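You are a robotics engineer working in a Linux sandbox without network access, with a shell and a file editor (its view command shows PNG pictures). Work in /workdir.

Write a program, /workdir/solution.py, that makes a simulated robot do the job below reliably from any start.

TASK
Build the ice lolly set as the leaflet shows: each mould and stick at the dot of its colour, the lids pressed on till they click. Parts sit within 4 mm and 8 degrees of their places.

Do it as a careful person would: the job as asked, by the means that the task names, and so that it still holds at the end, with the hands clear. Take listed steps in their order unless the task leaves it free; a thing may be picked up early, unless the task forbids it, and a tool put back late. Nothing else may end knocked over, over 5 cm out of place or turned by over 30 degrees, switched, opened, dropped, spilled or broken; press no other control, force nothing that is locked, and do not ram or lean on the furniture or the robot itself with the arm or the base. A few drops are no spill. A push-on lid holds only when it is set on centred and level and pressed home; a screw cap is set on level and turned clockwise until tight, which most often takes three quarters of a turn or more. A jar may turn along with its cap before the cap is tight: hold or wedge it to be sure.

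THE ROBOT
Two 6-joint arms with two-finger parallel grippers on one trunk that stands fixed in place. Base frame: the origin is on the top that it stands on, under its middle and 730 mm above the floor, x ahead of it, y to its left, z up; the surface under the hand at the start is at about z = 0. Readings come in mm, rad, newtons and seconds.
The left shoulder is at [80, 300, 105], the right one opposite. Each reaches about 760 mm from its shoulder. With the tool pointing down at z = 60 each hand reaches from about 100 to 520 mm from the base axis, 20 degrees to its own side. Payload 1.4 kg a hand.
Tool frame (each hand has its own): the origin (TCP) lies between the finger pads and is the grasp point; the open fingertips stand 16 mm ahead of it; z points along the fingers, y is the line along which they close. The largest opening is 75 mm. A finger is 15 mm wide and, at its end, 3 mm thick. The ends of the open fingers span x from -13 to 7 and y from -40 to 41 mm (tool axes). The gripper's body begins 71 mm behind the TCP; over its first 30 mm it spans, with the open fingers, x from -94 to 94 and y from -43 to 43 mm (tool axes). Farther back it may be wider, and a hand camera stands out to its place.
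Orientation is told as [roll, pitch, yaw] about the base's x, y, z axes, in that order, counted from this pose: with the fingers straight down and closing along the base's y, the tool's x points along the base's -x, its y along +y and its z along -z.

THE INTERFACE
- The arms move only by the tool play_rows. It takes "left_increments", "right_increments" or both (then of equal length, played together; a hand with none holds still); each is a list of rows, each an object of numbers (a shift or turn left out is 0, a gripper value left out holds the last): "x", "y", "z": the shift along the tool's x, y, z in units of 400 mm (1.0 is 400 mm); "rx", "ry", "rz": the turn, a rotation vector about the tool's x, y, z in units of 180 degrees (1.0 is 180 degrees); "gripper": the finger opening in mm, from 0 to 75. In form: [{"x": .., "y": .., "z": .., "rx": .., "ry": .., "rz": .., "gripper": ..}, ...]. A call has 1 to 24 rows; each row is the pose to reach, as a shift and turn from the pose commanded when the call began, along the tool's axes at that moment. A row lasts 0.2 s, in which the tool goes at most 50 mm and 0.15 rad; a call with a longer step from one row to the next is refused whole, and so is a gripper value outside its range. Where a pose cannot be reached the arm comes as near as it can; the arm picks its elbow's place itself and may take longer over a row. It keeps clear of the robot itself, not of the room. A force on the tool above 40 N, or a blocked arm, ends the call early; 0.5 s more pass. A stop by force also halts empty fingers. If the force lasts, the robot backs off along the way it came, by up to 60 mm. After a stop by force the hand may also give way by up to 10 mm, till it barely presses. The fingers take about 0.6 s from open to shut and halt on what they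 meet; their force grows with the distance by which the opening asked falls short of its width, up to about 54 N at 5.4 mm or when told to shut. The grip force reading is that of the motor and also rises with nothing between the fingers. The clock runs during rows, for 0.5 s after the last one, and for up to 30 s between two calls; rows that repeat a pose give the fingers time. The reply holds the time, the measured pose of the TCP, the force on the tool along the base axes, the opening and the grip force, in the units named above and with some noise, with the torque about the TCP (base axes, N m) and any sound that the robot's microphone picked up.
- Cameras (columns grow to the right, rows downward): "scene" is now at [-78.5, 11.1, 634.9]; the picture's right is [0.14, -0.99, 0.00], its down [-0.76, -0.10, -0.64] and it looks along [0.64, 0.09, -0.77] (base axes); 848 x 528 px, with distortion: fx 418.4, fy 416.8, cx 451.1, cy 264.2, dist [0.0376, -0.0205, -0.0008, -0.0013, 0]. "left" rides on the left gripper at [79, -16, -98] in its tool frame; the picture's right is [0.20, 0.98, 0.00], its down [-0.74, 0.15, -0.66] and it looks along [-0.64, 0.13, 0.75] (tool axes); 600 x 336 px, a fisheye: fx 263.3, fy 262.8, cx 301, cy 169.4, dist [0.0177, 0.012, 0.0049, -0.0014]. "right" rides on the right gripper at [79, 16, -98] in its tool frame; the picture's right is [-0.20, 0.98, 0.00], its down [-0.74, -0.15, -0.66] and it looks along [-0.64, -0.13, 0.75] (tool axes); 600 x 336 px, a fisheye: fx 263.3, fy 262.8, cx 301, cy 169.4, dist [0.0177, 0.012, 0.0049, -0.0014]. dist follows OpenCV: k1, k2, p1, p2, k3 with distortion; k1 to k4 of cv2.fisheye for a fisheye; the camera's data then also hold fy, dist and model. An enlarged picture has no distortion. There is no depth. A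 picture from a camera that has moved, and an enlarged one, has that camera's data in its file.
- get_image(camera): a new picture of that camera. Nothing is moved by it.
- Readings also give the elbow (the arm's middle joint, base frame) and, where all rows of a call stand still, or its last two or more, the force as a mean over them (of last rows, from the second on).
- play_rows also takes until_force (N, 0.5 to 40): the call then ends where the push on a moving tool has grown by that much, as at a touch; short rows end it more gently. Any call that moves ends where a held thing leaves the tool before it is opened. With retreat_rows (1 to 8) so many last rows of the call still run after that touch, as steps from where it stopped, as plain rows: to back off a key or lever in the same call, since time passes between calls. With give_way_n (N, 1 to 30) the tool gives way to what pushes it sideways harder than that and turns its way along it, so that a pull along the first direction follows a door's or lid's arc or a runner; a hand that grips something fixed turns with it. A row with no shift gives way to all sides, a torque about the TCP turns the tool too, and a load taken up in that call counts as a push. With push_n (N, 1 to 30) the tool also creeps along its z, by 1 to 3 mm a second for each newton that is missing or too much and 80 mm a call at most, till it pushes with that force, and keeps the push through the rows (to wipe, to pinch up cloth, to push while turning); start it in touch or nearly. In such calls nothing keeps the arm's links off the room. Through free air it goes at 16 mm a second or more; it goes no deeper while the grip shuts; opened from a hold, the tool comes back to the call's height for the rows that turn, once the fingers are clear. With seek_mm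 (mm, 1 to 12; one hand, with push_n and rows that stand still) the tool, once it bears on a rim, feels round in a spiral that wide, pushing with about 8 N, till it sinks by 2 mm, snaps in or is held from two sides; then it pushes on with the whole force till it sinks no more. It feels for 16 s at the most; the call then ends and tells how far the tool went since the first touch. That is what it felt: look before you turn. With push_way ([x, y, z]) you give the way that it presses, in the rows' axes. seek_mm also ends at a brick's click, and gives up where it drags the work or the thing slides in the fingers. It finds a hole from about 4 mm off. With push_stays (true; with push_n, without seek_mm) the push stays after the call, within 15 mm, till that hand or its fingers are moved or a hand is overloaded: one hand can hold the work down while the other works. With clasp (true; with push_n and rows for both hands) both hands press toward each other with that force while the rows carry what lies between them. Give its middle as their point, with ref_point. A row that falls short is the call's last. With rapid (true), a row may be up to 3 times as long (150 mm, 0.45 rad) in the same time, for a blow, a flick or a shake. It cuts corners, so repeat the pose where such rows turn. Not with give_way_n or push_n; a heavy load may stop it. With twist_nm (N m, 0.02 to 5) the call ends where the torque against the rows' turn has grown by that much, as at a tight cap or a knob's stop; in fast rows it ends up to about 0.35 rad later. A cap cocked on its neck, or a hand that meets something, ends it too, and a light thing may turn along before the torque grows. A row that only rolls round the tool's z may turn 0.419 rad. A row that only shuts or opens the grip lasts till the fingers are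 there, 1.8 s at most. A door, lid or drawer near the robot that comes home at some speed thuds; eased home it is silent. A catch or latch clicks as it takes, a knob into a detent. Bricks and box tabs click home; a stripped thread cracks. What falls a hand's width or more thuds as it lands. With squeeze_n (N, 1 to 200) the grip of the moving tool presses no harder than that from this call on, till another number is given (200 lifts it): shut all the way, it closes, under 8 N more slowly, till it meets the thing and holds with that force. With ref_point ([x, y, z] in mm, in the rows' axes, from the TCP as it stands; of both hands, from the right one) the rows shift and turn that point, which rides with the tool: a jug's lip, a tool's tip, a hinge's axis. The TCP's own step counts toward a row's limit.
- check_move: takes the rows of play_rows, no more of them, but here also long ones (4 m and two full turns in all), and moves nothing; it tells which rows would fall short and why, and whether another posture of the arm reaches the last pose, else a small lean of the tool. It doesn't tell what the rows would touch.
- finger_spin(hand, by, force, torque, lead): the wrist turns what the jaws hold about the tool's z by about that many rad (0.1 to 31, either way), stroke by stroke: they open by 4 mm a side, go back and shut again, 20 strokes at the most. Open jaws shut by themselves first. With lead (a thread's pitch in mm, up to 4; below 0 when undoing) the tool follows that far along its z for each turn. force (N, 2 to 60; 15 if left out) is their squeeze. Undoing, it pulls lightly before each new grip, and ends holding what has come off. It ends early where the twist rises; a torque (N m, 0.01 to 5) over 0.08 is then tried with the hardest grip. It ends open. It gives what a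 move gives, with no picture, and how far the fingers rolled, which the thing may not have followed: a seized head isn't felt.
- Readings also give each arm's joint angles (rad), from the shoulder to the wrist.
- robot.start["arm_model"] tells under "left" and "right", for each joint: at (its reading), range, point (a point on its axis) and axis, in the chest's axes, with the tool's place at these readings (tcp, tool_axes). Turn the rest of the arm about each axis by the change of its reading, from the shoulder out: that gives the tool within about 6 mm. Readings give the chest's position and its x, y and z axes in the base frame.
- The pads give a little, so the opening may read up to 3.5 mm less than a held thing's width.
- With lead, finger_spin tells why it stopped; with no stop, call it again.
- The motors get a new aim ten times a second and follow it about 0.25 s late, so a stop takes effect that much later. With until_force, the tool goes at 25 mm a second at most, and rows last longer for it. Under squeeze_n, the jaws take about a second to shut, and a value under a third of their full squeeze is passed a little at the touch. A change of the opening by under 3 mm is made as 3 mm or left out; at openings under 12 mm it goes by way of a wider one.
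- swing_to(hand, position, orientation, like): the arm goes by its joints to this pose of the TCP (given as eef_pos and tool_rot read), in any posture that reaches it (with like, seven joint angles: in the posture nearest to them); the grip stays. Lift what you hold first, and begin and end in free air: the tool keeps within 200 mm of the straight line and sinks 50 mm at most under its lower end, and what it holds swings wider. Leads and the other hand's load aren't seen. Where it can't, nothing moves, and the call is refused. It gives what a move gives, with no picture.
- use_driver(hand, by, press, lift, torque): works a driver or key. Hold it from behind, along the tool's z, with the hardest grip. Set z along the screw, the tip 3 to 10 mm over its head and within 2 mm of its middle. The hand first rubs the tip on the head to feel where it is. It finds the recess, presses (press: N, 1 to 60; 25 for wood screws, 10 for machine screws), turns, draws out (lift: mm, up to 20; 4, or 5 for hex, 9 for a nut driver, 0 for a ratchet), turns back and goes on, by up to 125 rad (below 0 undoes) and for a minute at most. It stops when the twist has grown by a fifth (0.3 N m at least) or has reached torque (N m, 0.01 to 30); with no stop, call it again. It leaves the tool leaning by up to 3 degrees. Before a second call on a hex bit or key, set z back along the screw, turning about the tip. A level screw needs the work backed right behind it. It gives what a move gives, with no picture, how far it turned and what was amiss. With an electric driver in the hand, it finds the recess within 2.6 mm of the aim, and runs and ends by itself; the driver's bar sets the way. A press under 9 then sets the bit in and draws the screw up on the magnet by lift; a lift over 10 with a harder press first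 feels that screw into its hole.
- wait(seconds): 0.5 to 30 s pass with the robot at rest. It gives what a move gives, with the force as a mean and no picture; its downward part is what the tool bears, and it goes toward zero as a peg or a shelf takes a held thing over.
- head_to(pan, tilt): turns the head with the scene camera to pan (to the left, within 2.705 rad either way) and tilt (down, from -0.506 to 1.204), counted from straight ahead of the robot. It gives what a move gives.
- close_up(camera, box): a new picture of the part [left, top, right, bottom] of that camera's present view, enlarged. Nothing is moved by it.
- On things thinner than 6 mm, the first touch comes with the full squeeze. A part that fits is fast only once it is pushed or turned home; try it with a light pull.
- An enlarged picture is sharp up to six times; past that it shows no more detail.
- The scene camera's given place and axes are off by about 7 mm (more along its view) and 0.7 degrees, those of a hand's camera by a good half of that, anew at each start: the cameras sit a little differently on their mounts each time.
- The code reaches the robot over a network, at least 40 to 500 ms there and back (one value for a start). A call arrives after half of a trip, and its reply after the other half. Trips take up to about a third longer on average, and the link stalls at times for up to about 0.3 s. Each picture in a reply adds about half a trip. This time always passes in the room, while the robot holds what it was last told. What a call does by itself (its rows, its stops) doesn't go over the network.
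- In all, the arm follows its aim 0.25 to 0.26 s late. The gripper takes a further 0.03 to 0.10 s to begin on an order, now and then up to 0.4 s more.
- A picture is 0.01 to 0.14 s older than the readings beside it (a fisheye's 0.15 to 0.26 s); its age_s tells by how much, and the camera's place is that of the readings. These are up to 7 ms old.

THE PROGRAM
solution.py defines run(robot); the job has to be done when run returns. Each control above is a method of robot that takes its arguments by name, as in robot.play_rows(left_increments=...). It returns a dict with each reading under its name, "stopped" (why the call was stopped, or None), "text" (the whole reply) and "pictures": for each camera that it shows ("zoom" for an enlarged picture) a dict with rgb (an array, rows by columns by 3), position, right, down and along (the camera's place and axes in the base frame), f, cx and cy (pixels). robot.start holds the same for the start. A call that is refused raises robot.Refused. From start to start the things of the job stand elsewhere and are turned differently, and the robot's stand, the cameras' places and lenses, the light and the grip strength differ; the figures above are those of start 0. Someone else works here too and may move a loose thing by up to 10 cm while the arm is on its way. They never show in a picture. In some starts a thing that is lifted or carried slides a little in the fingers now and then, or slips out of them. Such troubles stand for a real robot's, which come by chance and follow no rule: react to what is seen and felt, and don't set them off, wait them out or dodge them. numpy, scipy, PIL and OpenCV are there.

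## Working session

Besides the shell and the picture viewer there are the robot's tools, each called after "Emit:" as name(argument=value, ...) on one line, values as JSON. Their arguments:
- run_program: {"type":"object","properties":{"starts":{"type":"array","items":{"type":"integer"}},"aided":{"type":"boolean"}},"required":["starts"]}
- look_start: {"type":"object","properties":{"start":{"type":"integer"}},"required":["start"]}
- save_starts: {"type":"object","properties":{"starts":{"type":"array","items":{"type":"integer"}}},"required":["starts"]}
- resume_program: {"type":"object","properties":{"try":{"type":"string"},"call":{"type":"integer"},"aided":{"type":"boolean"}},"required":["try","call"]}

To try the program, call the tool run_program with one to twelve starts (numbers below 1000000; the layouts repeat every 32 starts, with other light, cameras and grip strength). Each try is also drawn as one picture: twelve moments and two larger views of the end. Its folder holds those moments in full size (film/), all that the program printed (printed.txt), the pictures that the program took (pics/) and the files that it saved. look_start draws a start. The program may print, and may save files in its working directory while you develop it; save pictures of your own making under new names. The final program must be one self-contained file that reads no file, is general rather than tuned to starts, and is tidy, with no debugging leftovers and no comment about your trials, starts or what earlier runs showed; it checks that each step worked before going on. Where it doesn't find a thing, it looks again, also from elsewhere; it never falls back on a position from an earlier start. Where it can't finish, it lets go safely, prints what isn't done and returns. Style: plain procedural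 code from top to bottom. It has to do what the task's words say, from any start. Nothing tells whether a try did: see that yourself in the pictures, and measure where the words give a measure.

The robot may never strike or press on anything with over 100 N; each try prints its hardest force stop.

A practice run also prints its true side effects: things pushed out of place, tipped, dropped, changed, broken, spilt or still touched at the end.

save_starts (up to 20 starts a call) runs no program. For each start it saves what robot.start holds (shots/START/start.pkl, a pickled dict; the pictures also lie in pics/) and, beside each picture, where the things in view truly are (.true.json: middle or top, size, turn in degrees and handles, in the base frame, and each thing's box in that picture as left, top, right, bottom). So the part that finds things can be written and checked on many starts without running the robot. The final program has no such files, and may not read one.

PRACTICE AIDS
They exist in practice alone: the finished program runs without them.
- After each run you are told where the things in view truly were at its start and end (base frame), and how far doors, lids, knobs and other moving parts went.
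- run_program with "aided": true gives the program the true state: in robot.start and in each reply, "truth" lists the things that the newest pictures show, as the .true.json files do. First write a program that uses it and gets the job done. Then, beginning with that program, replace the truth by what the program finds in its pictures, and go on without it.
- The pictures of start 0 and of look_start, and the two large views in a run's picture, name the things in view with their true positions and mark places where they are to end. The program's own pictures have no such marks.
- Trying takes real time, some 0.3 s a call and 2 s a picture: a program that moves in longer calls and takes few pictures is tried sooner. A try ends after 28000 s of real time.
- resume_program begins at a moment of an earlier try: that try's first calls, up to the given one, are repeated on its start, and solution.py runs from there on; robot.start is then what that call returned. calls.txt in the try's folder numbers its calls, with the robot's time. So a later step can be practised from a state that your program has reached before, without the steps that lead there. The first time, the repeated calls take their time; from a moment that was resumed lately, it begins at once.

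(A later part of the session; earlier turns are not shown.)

```bash
cd /workdir; cat src/p1*.py src/p2*.py src/p3*.py
```

```text
"""Builds the ice lolly set: end frames, deck, moulds, lids, sticks and filler, in the leaflet's order.

Every thing has a small shape model whose edges are fitted to the pictures. The stand's base also
serves to calibrate the scene camera and both arms. Lengths are in mm, angles in rad, and a pose is
a 4 x 4 matrix in the robot's base frame.
"""
from types import SimpleNamespace as Record

import cv2
import numpy as np
from numpy.linalg import inv, norm
from scipy.optimize import least_squares

# ---------------------------------------------------------------- poses

DEG = np.pi / 180
X, Y, Z = np.eye(3)


def pose(place=(0, 0, 0), turn=(0, 0, 0)):
    """The pose at this place, turned by this rotation vector."""
    out = np.eye(4)
    out[:3, :3] = cv2.Rodrigues(np.array(turn, float))[0]
    out[:3, 3] = place
    return out


def spin(axis, angle):
    """The turn about an axis; for many angles, many turns."""
    cross = np.zeros((4, 4))
    cross[:3, :3] = np.cross(np.eye(3), axis)
    angle = np.asarray(angle, float)[..., None, None]
    return np.eye(4) + np.sin(angle) * cross + (1 - np.cos(angle)) * (cross @ cross)


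def raised(T, height):
    return pose(Z * height) @ T


def turn_of(T):
    """The rotation vector of a pose."""
    return cv2.Rodrigues(np.ascontiguousarray(T[:3, :3]))[0].ravel()


def carry(T, points):
    return np.asarray(points, float) @ T[:3, :3].T + T[:3, 3]


def unit(v):
    return v / (norm(v, axis=-1, keepdims=True) + 1e-12)


def nudge(frame, step):
    """The motion that shifts and turns by the six numbers of step, along the axes of frame."""
    return frame @ pose(step[:3], step[3:]) @ inv(frame)


def offset(frame, motion):
    """The six numbers of a motion along the axes of frame: the inverse of nudge."""
    local = inv(frame) @ motion @ frame
    return np.r_[local[:3, 3], turn_of(local)]


def blend(A, B, share):
    """The pose at this share of the straight way from A to B."""
    out = A @ pose(turn=turn_of(inv(A) @ B) * share)
    out[:3, 3] = A[:3, 3] + (B[:3, 3] - A[:3, 3]) * share
    return out


def gap_between(A, B):
    """Distance and angle between two poses."""
    return norm(A[:3, 3] - B[:3, 3]), norm(turn_of(inv(A) @ B))


def heading(v):
    return np.arctan2(v[..., 1], v[..., 0])


def spread(shift, rise, tilt, yaw):
    """How far a pose may be off: sideways and up in mm, in tilt and yaw in degrees."""
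    return np.array([shift, shift, rise, tilt * DEG, tilt * DEG, yaw * DEG])


# ---------------------------------------------------------------- shapes

def oblong(z, width, length, radius=0.0, at=(0, 0), steps=3):
    """A level ring of points: a rectangle with rounded corners."""
    points = []
    for k, (sx, sy) in enumerate([(1, 1), (-1, 1), (-1, -1), (1, -1)]):
        for a in (k + np.arange(steps + 1) / max(steps, 1)) * np.pi / 2:
            points.append([at[0] + sx * (width / 2 - radius) + radius * np.cos(a),
                           at[1] + sy * (length / 2 - radius) + radius * np.sin(a), z])
    return np.array(points)


def square(z, width, length, at=(0, 0)):
    return oblong(z, width, length, 0, at, 0)


def circle(z, diameter, at=(0, 0), count=24):
    a = np.arange(count) * 2 * np.pi / count
    return np.stack([at[0] + diameter / 2 * np.cos(a), at[1] + diameter / 2 * np.sin(a), np.full(count, z)], 1)


def loft(rings, first=-Z, last=Z, caps=(True, True)):
    """A skin over rings, as edges (both ends, normals to the left and right) and triangles.

    first and last are the normals of the faces that adjoin the first and the last ring.
    """
    here = np.array(rings, float)
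    onward = np.roll(here, -1, 1)
    count = here.shape[1]
    sides = unit(np.cross(onward[1:] - here[:-1], here[1:] - onward[:-1]))
    normals = np.concatenate([np.tile(first, (1, count, 1)), sides, np.tile(last, (1, count, 1))])
    edges = [np.stack([here, onward, normals[1:], normals[:-1]], 2),
             np.stack([here[:-1], here[1:], np.roll(sides, 1, 1), sides], 2)]
    faces = [np.stack([here[:-1], onward[:-1], onward[1:]], 2), np.stack([here[:-1], onward[1:], here[1:]], 2)]
    for capped, ring in zip(caps, (here[0][::-1], here[-1])):
        if capped:
            faces.append(np.stack([np.tile(ring[0], (count - 2, 1)), ring[1:-1], ring[2:]], 1))
    return np.concatenate([e.reshape(-1, 4, 3) for e in edges]), np.concatenate([f.reshape(-1, 3, 3) for f in faces])


def boss(rings):
    """A hollow wall that stands on a level face."""
    return loft(rings, first=Z, caps=(False, False))


def block(low, high, width, length, x=0, y=0):
    return loft([square(low, width, length, (x, y)), square(high, width, length, (x, y))])


def filling(box):
    """A block that hides what lies behind it, but has no edges to look for."""
    edges, faces = block(*box)
    return edges[:0], faces


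def balls_in(middle, half):
    """Balls (x, y, z, radius) that fill a box."""
    radius = half.min()
    counts = np.ceil(2 * (half - radius) / max(1.6 * radius, 9)).astype(int) + 1
    grid = np.meshgrid(*[np.linspace(radius - h, h - radius, min(n, 24)) for h, n in zip(half, counts)])
    return np.c_[np.stack(grid, -1).reshape(-1, 3) + middle, np.full(grid[0].size, max(radius, 1.3 * radius - 3.6))]


def shape(boxes, solids=None, trims=()):
    """Boxes (low, high, width, length, x, y) to keep clear of, and the skins that pictures show.

    The solids make the silhouette; the trims add detail to them.
    """
    solids = solids or [filling(box) for box in boxes]
    boxes = np.array([(tuple(box) + (0, 0))[:6] for box in boxes], float)
    middles, halves = np.c_[boxes[:, 4:], boxes[:, :2].mean(1)], np.c_[boxes[:, 2:4], boxes[:, 1] - boxes[:, 0]] / 2
    edges, faces = (np.concatenate(column) for column in zip(*solids, *trims))
    lumps = [np.unique(skin[1].reshape(-1, 3), axis=0) for skin in solids]
    low, high = (middles - halves).min(0), (middles + halves).max(0)
    return Record(edges=edges, faces=faces, lumps=lumps, corners=np.concatenate(lumps), middle=(low + high) / 2,
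                  half=(high - low) / 2, radius=norm(high - low) / 2, box_middles=middles, box_halves=halves,
                  balls=np.concatenate([balls_in(*box) for box in zip(middles, halves)]))


SEATS = [-100, -60, -20, 20, 60]     # along the base: the five moulds' rims, with the dots before them
SOCKETS = [-132, 132]
FILLER_SEAT = 102
DOT_ROW, PLATE, SHOULDER = -33, 12, 50
TRAY, RAILS, HOLDER_PITCH = 9, 21, 54


def base_shape():
    arc = np.linspace(0.05, np.pi / 2, 4)
    edge = [(2.8 * (1 - np.cos(a)), 2.8 * np.sin(a)) for a in arc]
    edge += [(PLATE - z, r) for z, r in edge[::-1]]
    rim = [(PLATE, 25.7, 42.1, 3.6), (18, 25.7, 42.1, 3.6), (18, 23.5, 39.8, 2), (16, 19.6, 36, 0.5),
           (PLATE, 19.6, 36, 0.5)]
    socket = [(PLATE, 16.7, 64.7, 4.5), (26, 16.7, 64.7, 4.5), (26, 11.5, 59.5, 1.5), (24.5, 8.55, 56.55, 0.3),
              (PLATE, 8.55, 56.55, 0.3)]
    return shape([(0, PLATE, 296, 90), (PLATE, 18, 186, 42, -20, 0)] + [(PLATE, 26, 17, 65, x, 0) for x in SOCKETS],
                 [loft([oblong(z, 290.4 + 2 * r, 84.4 + 2 * r, r) for z, r in edge])],
                 [boss([oblong(*ring, (x, 0), 2) for ring in profile])
                  for profile, places in ((rim, SEATS), (socket, SOCKETS)) for x in places])


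def deck_shape():
    holes = sorted([(x, 23.4, 41.5) for x in SEATS] + [(x, 9.5, 25.4) for x in SOCKETS] + [(FILLER_SEAT, 17.2, 17.2)])
    ends = [-143] + [x + side * width / 2 for x, width, _ in holes for side in (-1, 1)] + [143]
    boxes = [(0, 6, b - a, 56, (a + b) / 2, 0) for a, b in zip(ends[::2], ends[1::2])]
    boxes += [(0, 6, width, 28 - length / 2, x, side * (14 + length / 4))
              for x, width, length in holes for side in (-1, 1)]
    walls = [loft([square(z, width, length, (x, 0)) for z in (6, 0)], Z, -Z, (False, False))
             for x, width, length in holes]
    return shape(boxes, trims=walls + [loft([square(z, 286, 56) for z in (0, 6)], caps=(False, False))])


def rounded(*rings):
    return loft([oblong(*ring) for ring in rings])


def turned(*rings):
    return loft([circle(*ring) for ring in rings])


SHAPES = {
    "base": base_shape(),
    "deck": deck_shape(),
    "frame": shape([(0, SHOULDER, 8, 56), (SHOULDER, 68, 8, 24)],
                   [block(0, SHOULDER, 8, 56),
                    loft([square(SHOULDER, 8, 24), square(65, 8, 24), square(68, 4.2, 20.2)], Z, caps=(False, True))]),
    "mould": shape([(0, 20, 19, 36), (20, 75, 22, 40)],
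                   [rounded((0, 16, 33, 4), (44, 22, 40, 4.7), (75, 22, 40, 4.7), (75, 17.5, 35.5, 2.8),
                            (40, 17.5, 35.5, 2.8))]),
    "lid": shape([(0, 6, 17, 35), (6, 15, 28, 48)],
                 [rounded((6, 28, 48, 5), (15, 28, 48, 5), (15, 8, 16, 0.3), (13, 4.6, 12.6, 0.2), (6.5, 4.6, 12.6, 0.2)),
                  rounded((0, 15, 33, 2), (2, 17, 35, 2.5), (6, 17, 35, 2.5))]),
    "stick": shape([(0, 60, 4, 12), (60, 98, 10, 24)],
                   [rounded((0, 2, 6, 0.9), (5, 3.9, 12, 1.1), (60, 3.9, 12, 1.1)),
                    rounded((60, 10, 22, 3), (67, 10, 24, 3), (90, 10, 24, 3), (98, 8, 18, 3))]),
    "filler": shape([(0, 34, 16, 16), (34, 46, 28, 28), (46, 64, 38, 24), (46, 64, 24, 38)],
                    [turned((0, 12.4), (12, 16), (34, 16)),
                     turned((34, 24), (52, 38), (64, 38), (64, 34), (52, 34), (38, 20))]),
    "dot": shape([(0, 0.1, 12, 12)], [loft([circle(0, 12, count=12)])]),
    # The tray of the sticks and moulds, from the middle stick's foot, and that of the deck, from the deck's.
    "stick tray": shape([(-TRAY, 0, 270, 220, 0, -5)]
                        + [(0, 35, 11.5, 19.5, HOLDER_PITCH * k, 0) for k in range(-2, 3)]
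                        + [(0, 12, 27, 44, HOLDER_PITCH * k, 74) for k in range(-2, 3)]),
    "deck tray": shape([(-21, -12, 270, 180, 0, -50), (-12, 0, 10, 66, -76, 0), (-12, 0, 10, 66, 76, 0),
                        (-12, -2, 14.5, 64, 30, -96), (-12, -2, 14.5, 64, 95, -96), (-12, 15, 27, 27, -66, -97)]),
    "leaflet": shape([(0, 303, 80, 424, 40, 0)], [block(0, 300, 2, 420, 1, 0)]),
    "wall": shape([(0, 1500, 200, 3000, 100, 0)]),
    "table": shape([(-100, 0, 3000, 3000)]),
    "trunk": shape([(0, 30, 110, 110), (0, 800, 70, 70, -20, 0), (0, 150, 100, 100, 60, 300), (0, 150, 100, 100, 60, -300)]),
}


def thing(kind, colour=None, T=None):
    return Record(kind=kind, colour=colour, shape=SHAPES[kind], T=T, sunk=-1, seat=None, shifts=0, match=0, seen=0, support=0)


def middle_of(item):
    return carry(item.T, item.shape.middle)


def corners_of(item):
    return carry(item.T, item.shape.corners)


# For each kind of part, in the leaflet's order: the ways it can rest and which of them are steady, the
# turns that leave it looking the same, the level of its foot in the stand, how deep it goes into its
# seat and into a holder, the kind that it is set into, and where it can be held (place, line of the
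# fingers, width), the best first.
UPRIGHT, HALF_TURN, UPSIDE_DOWN = np.eye(4), spin(Z, np.pi), spin(Y, np.pi)
ON_FACE, ON_EDGE = spin(Y, np.pi / 2), spin(X, np.pi / 2)
KINDS = {
    "frame": Record(rests=[UPRIGHT, ON_FACE, ON_EDGE], steady=[0, 1], same=[UPRIGHT, HALF_TURN],
                    level=PLATE, depth=14, sunk=10, host=None,
                    holds=[((0, 0, 58), Y, 24), ((0, 0, 57), X, 8), ((0, 0, 42), Y, 56), ((0, 0, 42), X, 8),
                           ((0, 0, 14), Y, 56), ((0, 0, 14), X, 8)]),
    "deck": Record(rests=[UPRIGHT, ON_EDGE], steady=[0], same=[UPRIGHT, pose((0, 0, 6), X * np.pi)],
                   level=PLATE + SHOULDER, depth=18, sunk=-1, host="frame",
                   holds=[((0, 0, 3), X, 16.6), ((0, 0, 3), Y, 56), ((-50, 0, 3), Y, 56), ((50, 0, 3), Y, 56)]),
    "mould": Record(rests=[UPRIGHT, spin(Y, 87 * DEG), spin(X, 86 * DEG), UPSIDE_DOWN], steady=[0, 1, 2, 3],
                    same=[UPRIGHT, HALF_TURN], level=PLATE, depth=56, sunk=12, host="deck",
                    holds=[((0, 0, 68), Y, 40), ((0, 0, 68), X, 22), ((0, 0, 46), Y, 40), ((0, 0, 46), X, 22),
                           ((0, 0, 22), Y, 36.5), ((0, 0, 22), X, 19)]),
    "lid": Record(rests=[UPRIGHT, UPSIDE_DOWN, ON_FACE], steady=[0, 1], same=[UPRIGHT, HALF_TURN],
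                  level=81, depth=6, sunk=-1, host="mould",
                  holds=[((0, 0, 10.5), Y, 48), ((0, 0, 10.5), X, 28), ((0, 0, 7.5), Z, 15)]),
    "stick": Record(rests=[UPRIGHT, spin(Y, 87.5 * DEG), spin(X, 85 * DEG)], steady=[1], same=[UPRIGHT, HALF_TURN],
                    level=36, depth=60, sunk=38, host="lid",
                    holds=[((0, 0, 81), Y, 24), ((0, 0, 81), X, 10), ((0, 0, 42), Y, 12), ((0, 0, 42), X, 4)]),
    "filler": Record(rests=[UPRIGHT, spin(Y, 77 * DEG), UPSIDE_DOWN], steady=[1, 2],
                     same=list(spin(Z, np.arange(18) * 20 * DEG)), level=34, depth=34, sunk=-1, host="deck",
                     holds=[((0, 0, z), spin(Z, a)[:3, 0], width) for z, width in ((58, 38), (23, 16))
                            for a in np.arange(6) * 30 * DEG]),
}


# ---------------------------------------------------------------- the arms

SIDE = {"left": 1, "right": -1}
FINGERS_DOWN = spin(Y, np.pi)
# Joints here: shoulder yaw, shoulder pitch, elbow, wrist pitch, wrist swing, wrist roll.
JOINT_AXES = np.array([Z, Y, Y, Y, X, Z])
JOINT_PLACES = [pose((60, 0, 105)), pose((20, 0, 0)), pose((0, 0, 264), -Y * np.pi / 2),
                pose((245, 0, 60), -Y * np.pi / 2), pose((0, 0, -74)), pose()]
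TOOL_PLACE = pose((-44, 0, -166.3), Y * np.pi)
JOINT_LOW = np.array([-2.0, -1.2, 0.035, -1.535, -1.4, -2.059])
JOINT_HIGH = np.array([2.0, 2.059, 2.7, 1.535, 1.4, 2.059])
STIFFNESS = np.array([80, 80, 80, 10, 10, 10.0])                  # N m a rad
PLAY = np.array([0.14, 0.03, 0.02, 0.04, 0.08, 0.05]) * DEG       # how far a link trails its motor
SAG = np.array([0, 0.05, 0.05, 0.35, 0.5, 0]) * DEG               # its bend for each N m of weight
FRICTION = np.array([0.25, 0.2, 0.15, 0.44, 0.5, 0.36]) * DEG     # how far a motor trails its command,
DRAG = np.array([0, 0.072, 0.068, 0.1, 0.1, 0]) * DEG             # and how much farther for each N m of weight
LINK_MASSES = [(1, 1.2, (0, 0, 132)), (2, 1.0, (130, 0, 55)), (3, 0.45, (20, 0, -60)), (4, 0.4, (0, 0, -20)),
               (5, 0.6, (0, 0, -80))]


def link_poses(q, hand):
    """The poses of the six links and of the tool; q may hold many postures."""
    T, links = pose(Y * 300 * SIDE[hand]), []
    for k in range(6):
        T = T @ JOINT_PLACES[k] @ spin(JOINT_AXES[k], q[..., k])
        links.append(T)
    return np.stack(links + [T @ TOOL_PLACE], -3)


def tool_pose(q, hand):
    return link_poses(q, hand)[..., 6, :, :]


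def joints_for(T, hand):
    """The joint angles that put the tool at T; out of reach, the elbow's lies beyond its range."""
    wrist = T @ inv(TOOL_PLACE)
    place = wrist[..., :3, 3] - JOINT_PLACES[0][:3, 3] - Y * 300 * SIDE[hand]
    yaw = heading(place)
    M = spin(Z, -yaw) @ wrist
    pitch = np.arctan2(M[..., 0, 2], M[..., 2, 2])
    out, up = norm(place[..., :2], axis=-1) - 20 + 74 * np.sin(pitch), place[..., 2] + 74 * np.cos(pitch)
    forearm = np.hypot(245, 60)
    cosine = (out ** 2 + up ** 2 - 264 ** 2 - forearm ** 2) / (2 * 264 * forearm)
    bend = np.arccos(np.clip(cosine, -1, 1))
    shoulder = np.arctan2(out, up) - np.arctan2(forearm * np.sin(bend), 264 + forearm * np.cos(bend))
    elbow = np.where(cosine < 0.96, bend + np.arctan2(60, 245), -1.0)
    return np.stack([yaw, shoulder, elbow, (pitch - shoulder - elbow) % (2 * np.pi) - np.pi,
                     np.arcsin(np.clip(-M[..., 1, 2], -1, 1)), np.arctan2(M[..., 1, 0], M[..., 1, 1])], -1)


def joint_room(q):
    """How far the joints are from their nearest end."""
    return np.minimum(q - JOINT_LOW, JOINT_HIGH - q).min(-1)


def joint_torques(links, point, force):
    """The torques (N m) that a force at a point gives about the six joints."""
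    axes = np.einsum("jab,jb->ja", links[:6, :3, :3], JOINT_AXES)
    return (np.cross(point - links[:6, :3, 3], force) * axes).sum(1) / 1000


def weight_torques(q, hand):
    links = link_poses(q, hand)
    return sum(joint_torques(links, carry(links[k], at), -9.81 * mass * Z) * (np.arange(6) <= k)
               for k, mass, at in LINK_MASSES)


def sag_at(q, hand):
    return SAG * weight_torques(q, hand)


def link_angles(arm, T):
    """The angles at which the links truly stand when the tool is at T."""
    return joints_for(inv(arm.fix) @ T, arm.hand)


def motor_angles(arm, angles):
    """The readings at which the links stand at these angles, apart from the joints' play."""
    return angles - arm.zero - sag_at(angles, arm.hand)


def note_tool(arm, read):
    """Takes in a reading of the tool's pose, and works out where the arm truly is."""
    q = joints_for(read, arm.hand)
    arm.trail = np.clip(arm.trail - (q - arm.q), -PLAY, PLAY)
    arm.q = q
    arm.angles = q + arm.zero + arm.trail + sag_at(q, arm.hand)
    arm.T = arm.fix @ tool_pose(arm.angles, arm.hand)
    if arm.held is not None:
        arm.held.T = arm.T @ arm.grasp


def read_tool(reply, hand):
    roll, pitch, yaw = reply[hand + "_tool_rot"]
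    return pose(reply[hand + "_eef_pos"], Z * yaw) @ spin(Y, pitch) @ spin(X, roll) @ FINGERS_DOWN


def camera_pose(picture):
    u, _, v = np.linalg.svd(np.array([picture["right"], picture["down"], picture["along"]]).T)
    out = pose(picture["position"])
    out[:3, :3] = u @ v
    return out


def new_arm(start, hand):
    read = read_tool(start, hand)
    q, mount = joints_for(read, hand), inv(read) @ camera_pose(start["pictures"][hand])
    return Record(hand=hand, q=q, angles=q, command=q, T=read, opening=start[hand + "_opening"], zero=np.zeros(6),
                  trail=np.zeros(6), bias=np.zeros(6), stand=np.eye(4), fix=np.eye(4), told_mount=mount, mount=mount,
                  doubt=30, held=None, grasp=None, width=0)


def leaning(place, yaw, tilt):
    """The tool at a place, its fingers leaning by tilt toward the heading yaw, the camera behind."""
    return pose(place, Z * yaw) @ spin(Y, -tilt) @ FINGERS_DOWN


def finger_shape(side):
    """A wedge whose pad lies at y = 0. Its sections: z, how far back it reaches along x, its thickness."""
    sections = [(-68, -104, 31), (-44, -88, 24), (-26, -51, 14), (-12, -36, 7), (-3, -27, 5), (5, -17, 4),
                (11, -9, 3.5), (16, -2, 3)]
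    boxes = [(low[0], high[0], 7 - (low[1] + high[1]) / 2, low[2], 3.5 + (low[1] + high[1]) / 4, side * low[2] / 2)
             for low, high in zip(sections, sections[1:])]
    rings = [square(z, 9 - back, thick + 1, ((7 + back) / 2, side * thick / 2)) for z, back, thick in sections]
    return shape(boxes, [loft(rings)])


for _side in (1, -1):
    SHAPES["finger", _side] = finger_shape(_side)
    SHAPES["palm", _side] = shape([(-92, -60, 112, 94, -46, 0), (-114, -80, 30, 36, -86, 0), (-200, -88, 66, 66, -45, 0),
                                   (-126, -108, 100, 18, 30, -10 * _side), (-131, -92, 39, 39, 89, -16 * _side)])
SHAPES["wrist"] = shape([(-106, -40, 130, 64, 34, 0), (-45, 35, 76, 85)])
SHAPES["forearm"] = shape([(20, 100, 300, 80, 120, 0)])
SHAPES["upper arm"] = shape([(0, 300, 90, 90)])


def hand_parts(arm, tool, opening):
    fingers = [thing(("finger", side), T=tool @ pose(Y * side * opening / 2)) for side in (1, -1)]
    return fingers + [thing(("palm", SIDE[arm.hand]), T=tool)]


def arm_parts(arm, links, opening):
    """The arm's parts as things, from the fingers up; links may hold many postures."""
    limbs = [thing(kind, T=links[..., k, :, :]) for k, kind in ((3, "wrist"), (2, "forearm"), (1, "upper arm"))]
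    return hand_parts(arm, links[..., 6, :, :], opening) + limbs


def parts_now(arm):
    return arm_parts(arm, arm.fix @ link_poses(arm.angles, arm.hand), arm.opening)
```

```bash
cd /workdir; cat src/p4*.py
```

```text
# ---------------------------------------------------------------- pictures

# For each colour: the middle and half width of its hues, and its least and greatest saturation.
COLOURS = {"red": (4, 12, 0.58, 2), "orange": (28.5, 8.5, 0.68, 2), "yellow": (47, 9.5, 0.62, 2),
           "green": (97, 30, 0.42, 2), "purple": (275, 27, 0.33, 2), "blue": (215, 14, 0.38, 2),
           "pink": (337, 22, 0.22, 0.7)}
LOLLIES = ["purple", "yellow", "red", "orange", "green"]


def likeness(image, colour, pale=False):
    """For each pixel, from 0 to 1, how much it is of this colour; with pale, also where gloss washes it out."""
    hue, saturation, value = np.moveaxis(cv2.cvtColor(image, cv2.COLOR_RGB2HSV), -1, 0)
    if colour == "white" and pale:
        return np.clip((0.38 - saturation) / 0.15, 0, 1) * np.clip(value / 0.15 - 1, 0, 1)
    if colour == "white":
        return np.clip((0.28 - saturation) / 0.18, 0, 1) * np.clip(value - 0.05, 0, 1)
    middle, width, least, most = COLOURS[colour]
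    off = np.abs((hue - middle + 180) % 360 - 180)
    rich = saturation / (least + 0.15) if pale else (saturation - least) / 0.1 + 0.5
    return (np.clip((width - off) / (6 if pale else 3) + 0.5 + 0.3 * pale, 0, 1) * np.clip(rich, 0, 1)
            * np.clip((most - saturation) / 0.1 + 0.5, 0, 1) * np.clip((value - 0.03) / 0.05, 0, 1))


def project(view, points):
    """The pixels of points that are given in the camera's axes."""
    lens, k = view.lens, view.lens.get("dist")
    if lens.get("model") == "fisheye":
        out = np.hypot(points[..., 0], points[..., 1]) + 1e-9
        angle = np.minimum(np.arctan2(out, points[..., 2]), 1.8)
        scale = angle * np.polyval(np.r_[k[::-1], 1], angle ** 2) / out
        x, y = points[..., 0] * scale, points[..., 1] * scale
    else:
        depth = np.maximum(points[..., 2], 1.0)
        x, y = points[..., 0] / depth, points[..., 1] / depth
        if k is not None:
            r2 = np.minimum(x * x + y * y, 2.5)
            scale = 1 + k[0] * r2 + k[1] * r2 ** 2 + k[4] * r2 ** 3
            x, y = (x * scale + 2 * k[2] * x * y + k[3] * (r2 + 2 * x * x),
                    y * scale + 2 * k[3] * x * y + k[2] * (r2 + 2 * y * y))
    return np.stack([lens["f"] * x + lens["cx"], lens.get("fy", lens["f"]) * y + lens["cy"]], -1)


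def pixels(view, points):
    return project(view, carry(inv(view.T), points))


def in_picture(view, uv, border=4):
    rows, columns = view.image.shape[:2]
    return (uv >= border).all(-1) & (uv[..., 0] < columns - border) & (uv[..., 1] < rows - border)


def colours_at(view, uv):
    uv = uv.astype(np.float32)
    return cv2.remap(view.image, uv[..., 0], uv[..., 1], cv2.INTER_LINEAR, borderMode=cv2.BORDER_REPLICATE)


def sight_line(view, uv):
    """The direction in which the camera sees a pixel, or each of many."""
    flat = np.zeros(np.shape(uv))
    for _ in range(8):
        angle = norm(flat, axis=-1, keepdims=True) * (view.lens.get("model") == "fisheye")
        ray = np.concatenate([flat * np.sinc(angle / np.pi), np.cos(angle)], -1)
        flat = flat + (uv - project(view, ray)) / view.lens["f"]
    return unit(ray) @ view.T[:3, :3].T


def at_height(view, uv, z):
    ray = sight_line(view, uv)
    return view.T[:3, 3] + ray * (z - view.T[2, 3]) / np.minimum(ray[..., 2:], -0.05)


def pixels_per_mm(view, point):
    return view.lens["f"] / norm(point - view.T[:3, 3])


def new_view(job, camera, picture):
    """A picture with its colour cast taken out, and where its camera truly was."""
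    image = cv2.GaussianBlur(picture["rgb"].astype(np.float32), (0, 0), 0.8)
    if camera not in job.white:
        darkest = image.min(2)
        job.white[camera] = image[darkest > np.percentile(darkest, 97)].mean(0)
    view = Record(camera=camera, lens={k: v for k, v in picture.items() if k != "rgb"}, image=image / job.white[camera])
    if camera == "scene":
        view.T = job.scene_T = camera_pose(picture) @ job.scene_mount
    else:
        arm = job.arms[camera]
        note_tool(arm, camera_pose(picture) @ inv(arm.told_mount))
        view.T = arm.T @ arm.mount
    view.robot = [part for arm in job.arms.values() for part in parts_now(arm)[:3 if arm.hand == camera else 6]]
    job.lenses.setdefault(camera, view)
    return view


def wide_view(job, camera):
    return new_view(job, camera, job.robot.get_image(camera=camera)["pictures"][camera])


def close_view(job, camera, points, border=6):
    """An enlarged picture of the part of the camera's view that holds these points."""
    whole = job.lenses[camera]
    T = job.scene_T if camera == "scene" else job.arms[camera].T @ job.arms[camera].mount
    uv = project(whole, carry(inv(T), points))
    size = np.array(whole.image.shape[1::-1])
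    low, high = np.clip(uv.min(0) - border, 0, size), np.clip(uv.max(0) + border, 0, size)
    half = np.maximum((high - low) / 2, size / 11 if camera == "scene" else 36)
    middle = np.clip((low + high) / 2, half, size - half)
    box = [int(round(v)) for v in (*(middle - half), *(middle + half))]
    return new_view(job, camera, job.robot.close_up(camera=camera, box=box)["pictures"]["zoom"])


# ---------------------------------------------------------------- fitting shapes to pictures

def behind(view, points, things, slack=0.3):
    """Which points (in the camera's axes) lie behind one of the things."""
    out = np.zeros(len(points), bool)
    far = norm(points, axis=1)
    rays = (points / far[:, None]).astype(np.float32)
    to_camera = inv(view.T)
    for item in things:
        M = to_camera @ item.T
        middle = carry(M, item.shape.middle)
        along = rays @ middle
        near = np.flatnonzero(~out & (middle @ middle - along ** 2 < item.shape.radius ** 2)
                              & (far > along - item.shape.radius))
        if len(near):
            a, b, c = np.moveaxis(carry(M, item.shape.faces), 1, 0)
            planes = np.array([np.cross(a, b), np.cross(b, c), np.cross(c, a)])
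            volume = (planes[0] * c).sum(1)
            facing = volume < -1e-6
            sides = rays[near] @ planes[:, facing].transpose(0, 2, 1).astype(np.float32)
            inside = (sides <= 0).all(0) & (sides.sum(0) * (far[near, None] - slack) < volume[facing])
            out[near] = inside.any(1)
    return out


def edge_points(view, item, scene, spacing):
    """Points along the edges of the item that this view shows, with their normals in the picture.

    At a border (1) the item's colour ends along the normal, or begins (-1).
    """
    M = inv(view.T) @ item.T
    edges = item.shape.edges
    start, end = carry(M, edges[:, 0]), carry(M, edges[:, 1])
    left, right = edges[:, 2] @ M[:3, :3].T, edges[:, 3] @ M[:3, :3].T
    left_seen, right_seen = (left * start).sum(1) < 0, (right * start).sum(1) < 0
    convex = (np.cross(left, right) * (end - start)).sum(1) > -1e-6
    outline = (left_seen != right_seen) & convex
    crease = left_seen & right_seen & ((left * right).sum(1) < 0.8)
    length = np.minimum(norm(project(view, end) - project(view, start), axis=1), 1500)
    count = np.where((outline | crease) & (start[:, 2] > 15) & (end[:, 2] > 15), length / spacing + 0.6, 0).astype(int)
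    k = np.repeat(np.arange(len(edges)), count)
    share = (np.arange(len(k)) - np.repeat(np.cumsum(count) - count, count) + 0.5) / count[k]
    points = start[k] + (end - start)[k] * share[:, None]
    keep = in_picture(view, project(view, points)) & (carry(inv(M), points)[:, 2] > item.sunk)
    points, k = points[keep], k[keep]
    keep = ~behind(view, points + 0.05 * (left + right)[k], [item] + [s for s in scene if s is not item] + view.robot)
    points, k = points[keep], k[keep]
    uv = project(view, points)
    way = unit(end - start)[k] * np.where(left_seen[k], 1, -1)[:, None]
    along = unit(project(view, points + 0.01 * way) - uv)
    normal = np.stack([-along[:, 1], along[:, 0]], 1)
    slope = np.stack([((project(view, points + 0.01 * axis) - uv) * normal).sum(1) for axis in (X, Y, Z)], 1) / 0.01
    beyond = 20 * (points + 2.5 * slope / (slope ** 2).sum(1, keepdims=True))
    alike = behind(view, beyond, [item] + [s for s in scene if s.colour == item.colour and s is not item])
    outline, lighter = outline[k] & ~alike, np.where(crease[k], (right - left)[k] @ view.T[2, :3], 0)
    border = outline * 1.0
    if item.colour == "white":     # only its upper faces look white
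        upper = np.where(left_seen[:, None], left, right)[k] @ view.T[2, :3] > 0.3
        border = border * upper - np.sign(lighter) * (np.abs(lighter) > 0.7) * convex[k]
    return Record(points=carry(view.T, points), uv=uv, along=along, normal=normal, slope=slope @ view.T[:3, :3].T,
                  outline=outline, lighter=lighter, border=border)


def seek_edges(view, found, colour, reach, rough):
    """For each edge point: how far along its normal the picture shows that edge, and how surely."""
    steps = np.arange(-int(2.5 * reach) - 6, int(2.5 * reach) + 7)
    across = found.uv[:, None] + steps[:, None] * found.normal[:, None]
    line = sum(colours_at(view, across + side * found.along[:, None]) for side in (-1.5, 0, 1.5)) / 3
    white = colour == "white"
    own = likeness(line, colour, pale=not (white and rough))
    inner, outer = (own[:, :-6] + own[:, 1:-5]) / 2, (own[:, 6:] + own[:, 5:-1]) / 2
    ending = (inner - outer) * found.border[:, None]
    if rough:
        change = np.maximum(ending, 0) + 0.3 * (own[:, 2:-4] - own[:, 4:-2]) * found.border[:, None]
        sure = np.clip(2.5 * ending - 0.3, 0, 1)
    else:
        step = line[:, 4:-2] - line[:, 2:-4]
        change = norm(step, axis=2)
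        wrong_way = step.sum(2) * found.lighter[:, None] * (np.abs(found.lighter[:, None]) > 0.25) < 0
        within = np.minimum(inner, outer) * np.where(wrong_way, 0.3 if white else 0.2, 0.7)
        bounding = inner * (1 - 0.45 * outer) if white else np.clip(0.28 + 1.5 * (inner - outer), 0, 1)
        fitting = np.where(found.outline[:, None], bounding, within)
        sure = fitting * np.clip(change / (norm(line[:, 3:-3], axis=2) + 0.15) / 0.07 - 0.25, 0, 1)
    before, here, after = change[:, :-2], change[:, 1:-1], change[:, 2:]
    place = steps[4:-4] + np.clip(0.5 * (before - after) / np.minimum(before - 2 * here + after, -1e-9), -1, 1)
    sure = sure[:, 1:-1] * ((here > before) & (here >= after))
    best = (sure * np.sqrt(np.abs(here)) * np.exp(-0.5 * (place / reach) ** 2)).argmax(1)
    rows = np.arange(len(best))
    return place[rows, best], sure[rows, best]


def freedom(members, frame, doubt):
    """Things and views that may move as one, along the axes of frame, by about doubt."""
    return Record(members=members, frame=frame.copy(), doubt=np.array(doubt, float), moved=np.zeros(6))


def fit(views, targets, freedoms, scene, reaches=(2, 1.2, 0.7, 0.4, 0.3), rough=()):
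    """Moves the freedoms' members till the targets' edges lie on those of the views.

    Each round looks as far as its reach (mm); the rough rounds come first and go by colour alone.
    Each target gets the length of its outline in view (seen), the share of it that was found (match),
    and the length of all its edges found less that of the outline missed (support).
    """
    # Besides, the outlines in each view may all lie a little too far in or out.
    weight = np.concatenate([f.doubt for f in freedoms] + [np.full(len(views), 0.4)]) ** -2
    for number, reach in enumerate(tuple(rough) + tuple(reaches)):
        rows, tally = [(np.zeros((0, len(weight))),) + (np.zeros(0),) * 5], []
        for view in views:
            for item in targets:
                scale = pixels_per_mm(view, middle_of(item))
                spacing = np.clip(scale * item.shape.radius / 16, 3, 9) * (1.5 if number < len(rough) else 1)
                found = edge_points(view, item, scene, spacing)
                if len(found.uv) < 4:
                    continue
                window = np.clip(reach * scale, 1.0, 60)
                miss, sure = seek_edges(view, found, item.colour, window, number < len(rough))
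                slopes = []
                for f in freedoms:
                    sign = any(m is item for m in f.members) - any(m is view for m in f.members)
                    lever = np.cross(found.points - f.frame[:3, 3], found.slope)
                    slopes += [sign * found.slope @ f.frame[:3, :3], sign * lever @ f.frame[:3, :3]]
                slopes += [found.border[:, None] * (other is view) for other in views]
                noise = (0.4 ** 2 + (0.08 * scale) ** 2 + (0.4 * window) ** 2) * 20 / spacing
                rows.append((np.hstack(slopes), miss, sure, *np.outer([noise, window, 0.8 + 0.3 * scale], miss * 0 + 1)))
                tally.append((item, found.outline | (found.border != 0), spacing / scale))
        slopes, miss, sure, noise, window, tolerance = (np.concatenate(column) for column in zip(*rows))
        moved, step = np.concatenate([f.moved for f in freedoms] + [np.zeros(len(views))]), np.zeros(len(weight))
        for _ in range(5):
            trust = sure / noise / (1 + ((miss - slopes @ step) / window) ** 2) ** 2
            knowledge = slopes.T @ (slopes * trust[:, None])
            step = np.linalg.solve(knowledge + np.diag(weight), slopes.T @ (trust * miss) - weight * moved)
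        for k, f in enumerate(freedoms):
            f.moved = f.moved + step[6 * k:6 * k + 6]
            motion = nudge(f.frame, step[6 * k:6 * k + 6])
            f.frame = motion @ f.frame
            for member in f.members:
                member.T = motion @ member.T
    hit, first = (np.abs(miss - slopes @ step) < tolerance) * np.clip(5 * sure - 0.75, 0, 1), 0
    for item in targets:
        item.match = item.seen = item.support = 0.0
    for item, outline, length in tally:
        own, first = hit[first:first + len(outline)], first + len(outline)
        item.match += length * (outline * own).sum()
        item.seen += length * outline.sum()
        item.support += length * (own.sum() - (outline * (1 - own)).sum())
    for item in targets:
        item.match /= max(item.seen, 10)
```

```bash
cd /workdir; cat src/p5*.py
```

```text
# ---------------------------------------------------------------- finding things

WANTED = ({"blue": ["deck", "frame", "frame"]} | {colour: ["mould", "stick"] for colour in LOLLIES}
          | {"pink": ["filler"], "white": ["lid"] * 5})


def loose_parts(job):
    return [item for item in job.parts if item.seat is None]


def forget(job, item):
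    job.parts = [other for other in job.parts if other is not item]


def everything(job):
    return job.fixtures + [job.base] + job.parts


def outlines(view, item):
    """The convex pieces of the item's silhouette."""
    lumps = [carry(inv(view.T) @ item.T, lump) for lump in item.shape.lumps]
    return [cv2.convexHull(project(view, lump).astype(np.float32))[:, 0] for lump in lumps if lump[:, 2].min() > 10]


def painted(pieces, size, scale=1.0, corner=0):
    canvas = np.zeros(size, np.uint8)
    for piece in pieces:
        cv2.fillConvexPoly(canvas, np.int32(16 * np.clip((piece + 0.5) * scale - 0.5 - corner, -9999, 9999)), 1, shift=4)
    return canvas


def covered(view, things, size, scale=1.0):
    return painted([piece for item in things for piece in outlines(view, item)], size, scale)


def evidence(view, colour, known, place, grain=1.6):
    """A map with pixels of about grain mm: 1 where the colour shows and no known thing explains it,
    -1 where it does not show, 0 where something may hide it. Also the map's scale."""
    scale = min(1.0, 1 / (grain * pixels_per_mm(view, place)))
    image = cv2.resize(view.image, None, fx=scale, fy=scale, interpolation=cv2.INTER_AREA)
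    own = likeness(image, colour)
    if colour == "white":
        window = np.ones((int(45 * scale * pixels_per_mm(view, place)) | 1,) * 2)
        own = np.clip((own - np.maximum(cv2.morphologyEx(own, cv2.MORPH_OPEN, window), 0.4)) / 0.25, 0, 1)
    hidden = covered(view, [item for item in known if item.colour] + view.robot, own.shape, scale)
    alike = [item for item in known if item.colour == colour] + view.robot * (colour == "white")
    explained = cv2.dilate(covered(view, alike, own.shape, scale), np.ones((3, 3)))
    other = np.max([likeness(image, name) for name in COLOURS if name != colour], 0)
    against = (1 - own) * (1 - np.maximum(0.9 * hidden, 0.6 * other))
    return ((own - against) * (1 - explained)).astype(np.float32), scale


def blobs(view, mask, height, least, most=np.inf):
    """The mask's patches of a fitting area (mm2), the largest first: each as its middle and corners at this height."""
    _, _, stats, middles = cv2.connectedComponentsWithStats(mask.astype(np.uint8))
    found = []
    for (left, top, width, rows, area), middle in zip(stats[1:], middles[1:]):
        if area >= 4:
            points = at_height(view, np.vstack([middle, (left, top) + np.mgrid[:2, :2].reshape(2, 4).T * (width, rows)]), height)
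            found.append((area / pixels_per_mm(view, points[0]) ** 2, points))
    return [points for area, points in sorted(found, key=lambda pair: -pair[0]) if least < area < most]


def dots_in(view):
    return [(colour, points[0]) for colour in LOLLIES
            for points in blobs(view, likeness(view.image, colour) > 0.4, PLATE, 12, 260)]


def row_of_dots(view):
    """The colours and places of five dots in an even row, or None."""
    spots = dots_in(view)
    places = np.array([place for _, place in spots]).reshape(-1, 3)
    rows = []
    for first, last in zip(*np.nonzero(np.abs(norm(places[:, None] - places, axis=2) - 160) < 35)):
        gaps = norm(np.linspace(places[first], places[last], 5)[:, None] - places, axis=2)
        colours = [spots[k][0] for k in gaps.argmin(1)]
        if len(set(colours)) == 5 and gaps.min(1).max() < 5:
            rows.append((gaps.min(1).max(), colours, places[gaps.argmin(1)]))
    return min(rows, key=lambda row: row[0])[1:] if rows else None


def base_under(places):
    """The pose of the base whose dots, from the first seat to the last, lie at these places."""
    T = pose(places.mean(0), Z * heading(places[-1] - places[0]))
    return T @ pose((-np.mean(SEATS), -DOT_ROW, -PLATE))


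def dots_on(base, colours):
    return [thing("dot", colour, base.T @ pose((x, DOT_ROW, PLATE + 0.1))) for colour, x in zip(colours, SEATS)]


def base_by_dots(job, view):
    """The pose of the base by three or more of its dots, or None."""
    spots = [(job.dots.index(colour), place) for colour, place in dots_in(view)]
    trials = []
    for a, first in spots:
        for b, last in spots:
            if b - a >= 2 and abs(norm(last - first) / (SEATS[b] - SEATS[a]) - 1) < 0.25:
                row = first + np.outer(np.arange(5) - a, last - first) / (b - a)
                found = {k for k, place in spots if norm(row[k] - place) < 4}
                trials += [(len(found) - norm(row[2] - middle_of(job.base)) / 150, row)] * (len(found) >= 3)
    return base_under(max(trials, key=lambda trial: trial[0])[1]) if trials else None


def find_base(job):
    """Finds the base and the order of its dots; as it lies level on the table, it puts the scene camera right."""
    wide = wide_view(job, "scene")
    found = row_of_dots(wide)
    if found is None:
        return False
    view = close_view(job, "scene", carry(base_under(found[1]), square(0, 345, 170, (-20, DOT_ROW))))
    told, trials = view.T, []
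    for way in (1, -1):
        base, view.T = thing("base", "white", base_under(found[1][::way])), told
        marks = dots_on(base, found[0][::way])
        fit([view], [base] + marks, [freedom([base] + marks, base.T, spread(20, 0.01, 0.002, 3)),
                                     freedom([view], told, spread(5, 6, 0.5, 0.5))], [], (3, 2, 1.5, 1, 0.7, 0.4, 0.3))
        trials.append((base.support, found[0][::way], base, view.T))
    _, job.dots, job.base, job.scene_T = max(trials, key=lambda trial: trial[0])
    job.scene_mount = job.scene_mount @ inv(told) @ job.scene_T
    return job.base.match > 0.4


def find_room(job, view):
    """The walls and the leaflet, from the line along which the table's wood ends."""
    hue, saturation, _ = np.moveaxis(cv2.cvtColor(view.image, cv2.COLOR_RGB2HSV), -1, 0)
    wood = ((np.abs(hue - 25) < 22) & (saturation > 0.24)).astype(np.uint8)
    wood = cv2.morphologyEx(wood, cv2.MORPH_OPEN, np.ones((9, 5)))
    columns = np.flatnonzero(wood.any(0))
    rows = wood.argmax(0)[columns]
    free = covered(view, view.robot, wood.shape)[rows, columns] == 0
    feet = at_height(view, np.c_[columns, rows - 0.5][free], 0)
    feet = rest = feet[norm(feet, axis=1) < 1100]
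    ways = spin(Z, np.arange(-120, 120, 0.25) * DEG)[:, :3, 0]
    while len(rest) > 40:
        votes = np.array([np.bincount((np.clip(rest @ way, 0, 1200) / 3).astype(int), minlength=401) for way in ways])
        votes = (votes[:, 1:] + votes[:, :-1])[:, 100:]
        k, step = np.unravel_index(votes.argmax(), votes.shape)
        if votes.max() < 30:
            break
        beyond = rest @ ways[k] - 3 * (step + 101)
        line, rest = rest[np.abs(beyond) <= 3.01], rest[np.abs(beyond) > 12]
        T = pose(line.mean(0), Z * heading(ways[k]))
        if (carry(inv(T), feet)[:, 0] > 60).sum() < 25:
            job.room.append(thing("wall", T=T))
        else:
            middle = np.percentile(carry(inv(T), line)[:, 1], (3, 97)).mean()
            leaflet = thing("leaflet", "white", T @ pose(Y * middle, Y * 30 * DEG))
            fit([view], [leaflet], [freedom([leaflet], T, (2, 30, 1, 0.003, 0.1, 0.01))], [], (4, 2), (25, 15, 8))
            if leaflet.match > 0.3:
                job.fixtures.append(leaflet)


def bring_down(view, item, level):
    """Slides the item along the camera's line of sight till it stands at this level."""
    ray = unit(middle_of(item) - view.T[:3, 3])
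    item.T = pose(ray * (level - corners_of(item)[:, 2].min()) / min(ray[2], -0.3)) @ item.T


def level_under(job, item):
    """The height of the table, or of the tray, under the item."""
    for tray in job.fixtures:
        off = carry(inv(tray.T), middle_of(item)) - tray.shape.middle
        if tray.kind.endswith("tray") and (np.abs(off) < tray.shape.half)[:2].all():
            return tray.T[2, 3] if tray.kind.startswith(item.kind) else TRAY
    return 0


def put_at_rest(job, item):
    """A loose part that very nearly rests in one of its usual ways is taken to do so exactly."""
    ups = np.array([(rest @ same)[2, :3] for rest in KINDS[item.kind].rests for same in KINDS[item.kind].same])
    lean = np.cross(item.T[:3, :3] @ ups[(ups @ item.T[2, :3]).argmax()], Z)
    if norm(lean) < 7 * DEG and abs(corners_of(item)[:, 2].min() - level_under(job, item)) < 5:
        item.T = nudge(upright_frame(item), np.r_[0, 0, 0, lean]) @ item.T
        item.T = raised(item.T, level_under(job, item) - corners_of(item)[:, 2].min())


def put_on_its_level(job, view, item):
    for _ in range(2):
        level = level_under(job, item)
        if abs(corners_of(item)[:, 2].min() - level) < 25:
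            bring_down(view, item, level)
            put_at_rest(job, item)


def find_stick_tray(job):
    """This tray lies where two or more sticks in its holders show it to be."""
    sticks = [item for item in loose_parts(job) if item.kind == "stick" and item.T[2, 2] > 0.95]
    feet, trials = np.array([middle_of(stick) for stick in sticks]), []
    for a, b in np.ndindex(len(feet), len(feet)):
        for k in range(-2, 3) if feet[b, 0] - feet[a, 0] > 40 else ():
            T = pose((*feet[a, :2], TRAY), Z * heading(feet[b] - feet[a])) @ pose(X * HOLDER_PITCH * k)
            holders = carry(T, np.outer(np.arange(-2, 3) * HOLDER_PITCH, X))
            misfit = np.minimum(norm((holders[:, None] - feet)[..., :2], axis=2).min(0), 10).sum()
            trials.append((misfit + sum(norm(tray.T - T) / 30 for tray in job.fixtures if tray.kind == "stick tray"), T))
    if trials:
        tray = thing("stick tray", T=min(trials, key=lambda trial: trial[0])[1])
        job.fixtures = [item for item in job.fixtures if item.kind != "stick tray"] + [tray]
        for stick in sticks:
            stick.T = pose(middle_of(stick) * (1, 1, 0) + Z * TRAY, turn_of(tray.T))


def find_trays(job, view):
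    """Puts the trays where the things on them show them to be, and these things on their level."""
    for item in job.parts:
        if item.kind == "stick" and item.T[2, 2] > 0.95:
            bring_down(view, item, TRAY)
        if item.kind == "deck":
            bring_down(view, item, RAILS)
            job.fixtures.append(thing("deck tray", T=pose((*middle_of(item)[:2], RAILS), Z * heading(item.T[:3, 0]))))
    find_stick_tray(job)
    for item in job.parts:
        put_on_its_level(job, view, item)


def resting(kind, colour, rest, yaw, place):
    """A thing that rests this way on a level face, its middle above this place."""
    item = thing(kind, colour, spin(Z, yaw) @ rest)
    item.T = pose(place - (*middle_of(item)[:2], corners_of(item)[:, 2].min())) @ item.T
    item.sunk = KINDS[kind].sunk if rest is UPRIGHT else -1
    return item


def guesses(view, colour, kinds, known, place, floor):
    """Things of these kinds that might rest near the place, each where its silhouette explains most."""
    weights, scale = evidence(view, colour, known, place)
    weights = np.pad(weights, 30)
    found = []
    for kind in kinds:
        for rest in KINDS[kind].rests:
            trials = []
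            for yaw in np.linspace(0, 2 * np.pi, 96 if kind == "deck" else 24, endpoint=False):
                item = resting(kind, colour, rest, yaw, Z * floor)
                height = middle_of(item)[2]
                item.T = pose(at_height(view, pixels(view, place), height) - Z * height) @ item.T
                pieces = outlines(view, item)
                if not pieces:
                    continue
                corner = np.floor(np.vstack(pieces).min(0) * scale) - 1
                size = np.int32(np.vstack(pieces).max(0) * scale - corner)[::-1] + 2
                if (size > weights.shape).any():
                    continue
                scores = cv2.matchTemplate(weights, np.float32(painted(pieces, size, scale, corner)), cv2.TM_CCORR)
                _, score, _, best = cv2.minMaxLoc(scores)
                moved = pixels(view, middle_of(item)) + (best - corner - 30) / scale
                item.T = pose(at_height(view, moved, height) - middle_of(item)) @ item.T
                trials.append((score, item))
            trials.sort(key=lambda trial: -trial[0])
            for score, item in trials:
                if not any(alike_poses(kind, item.T, other.T, 12, 25 * DEG) for _, other in found if other.kind == kind):
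                    found.append((score, item))
    found.sort(key=lambda trial: -trial[0])
    return [item for score, item in found[:8] if score > max(0.7 * found[0][0], 25)]


def alike_poses(kind, A, B, distance, angle):
    """Whether a thing of this kind would look much the same at both poses."""
    middle, same = SHAPES[kind].middle, np.array(KINDS[kind].same)
    cosine = (np.einsum("ab,kab->k", (inv(B) @ A)[:3, :3], same[:, :3, :3]).max() - 1) / 2
    return norm(carry(A, middle) - carry(B, middle)) < distance and cosine > np.cos(angle)


def nearest_pose(item, T):
    """Of the poses in which the item looks as at T, the one that is least turned from its own."""
    return min(T @ KINDS[item.kind].same, key=lambda other: gap_between(other, item.T)[1])


def upright_frame(item):
    return pose(middle_of(item))


def identify(job, view, colour, kinds, place):
    """The thing of one of these kinds that the view shows near the place, or None."""
    known = everything(job)
    for floor, tilt in ((5, 3), (5, 15), (60, 15)):
        trials = guesses(view, colour, kinds, known, place, floor)
        for item in trials:
            fit([view], [item], [freedom([item], upright_frame(item), spread(15, 8 + tilt, tilt, 12))], known,
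                (2, 1.2, 0.7, 0.4), (8, 5, 3))
        if not trials:
            return None
        best = max(trials, key=lambda item: item.support)
        if best.match > 0.65 and best.seen > 1.8 * best.shape.radius and corners_of(best)[:, 2].min() > -20:
            return best
    return None


def missing(job, colour):
    kinds = list(WANTED[colour])
    for item in job.parts:
        if item.colour == colour:
            kinds.remove(item.kind)
    return kinds


def forget_the_gone(job):
    """Forgets each loose part whose colour no longer shows where it lay."""
    view = wide_view(job, "scene")
    for item in loose_parts(job):
        points = carry(inv(view.T), balls_of(item)[:, :3])
        others = [other for other in everything(job) + view.robot if other is not item]
        uv = project(view, points)
        uv = uv[in_picture(view, uv) & ~behind(view, points, others)]
        if len(uv) > len(points) / 2 and likeness(colours_at(view, uv[None]), item.colour, pale=True).mean() < 0.3:
            forget(job, item)


def on_table(job, place):
    """Whether the place is within the arms' reach and this side of the walls and the leaflet."""
    solid = [item for item in job.room + job.fixtures if item.kind in ("wall", "leaflet")]
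    return norm(np.abs(place[:2]) - (60, 300)) < 750 and clearance(np.r_[place, 0][None], solid) > -25


def survey(job, camera):
    """Looks for the parts that are not yet known."""
    wide, zooms = wide_view(job, camera), []
    middle = at_height(wide, np.array(wide.image.shape[1::-1]) / 2, 0)
    for colour in list(WANTED) * 2:
        tried = []
        while missing(job, colour):
            weights, _ = evidence(wide, colour, everything(job), middle, grain=0.01)
            patches = [points for points in blobs(wide, weights > 0.3, 25, 90, 30000) if on_table(job, points[0])
                       and all(norm(points[0] - place) > 10 for place in tried)]
            if not patches or len(tried) > 5:
                break
            place = patches[0][0]
            around = patches[0][1:] + 22 * unit(patches[0][1:] - place)
            view = next((zoom for zoom in zooms if in_picture(zoom, pixels(zoom, around)).all()), None)
            if view is None:
                view = close_view(job, camera, around)
                zooms.append(view)
            item = identify(job, view, colour, sorted(set(missing(job, colour))), place)
            if item is None:
                tried.append(place)
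            else:
                put_on_its_level(job, view, item)
                job.parts.append(item)
```

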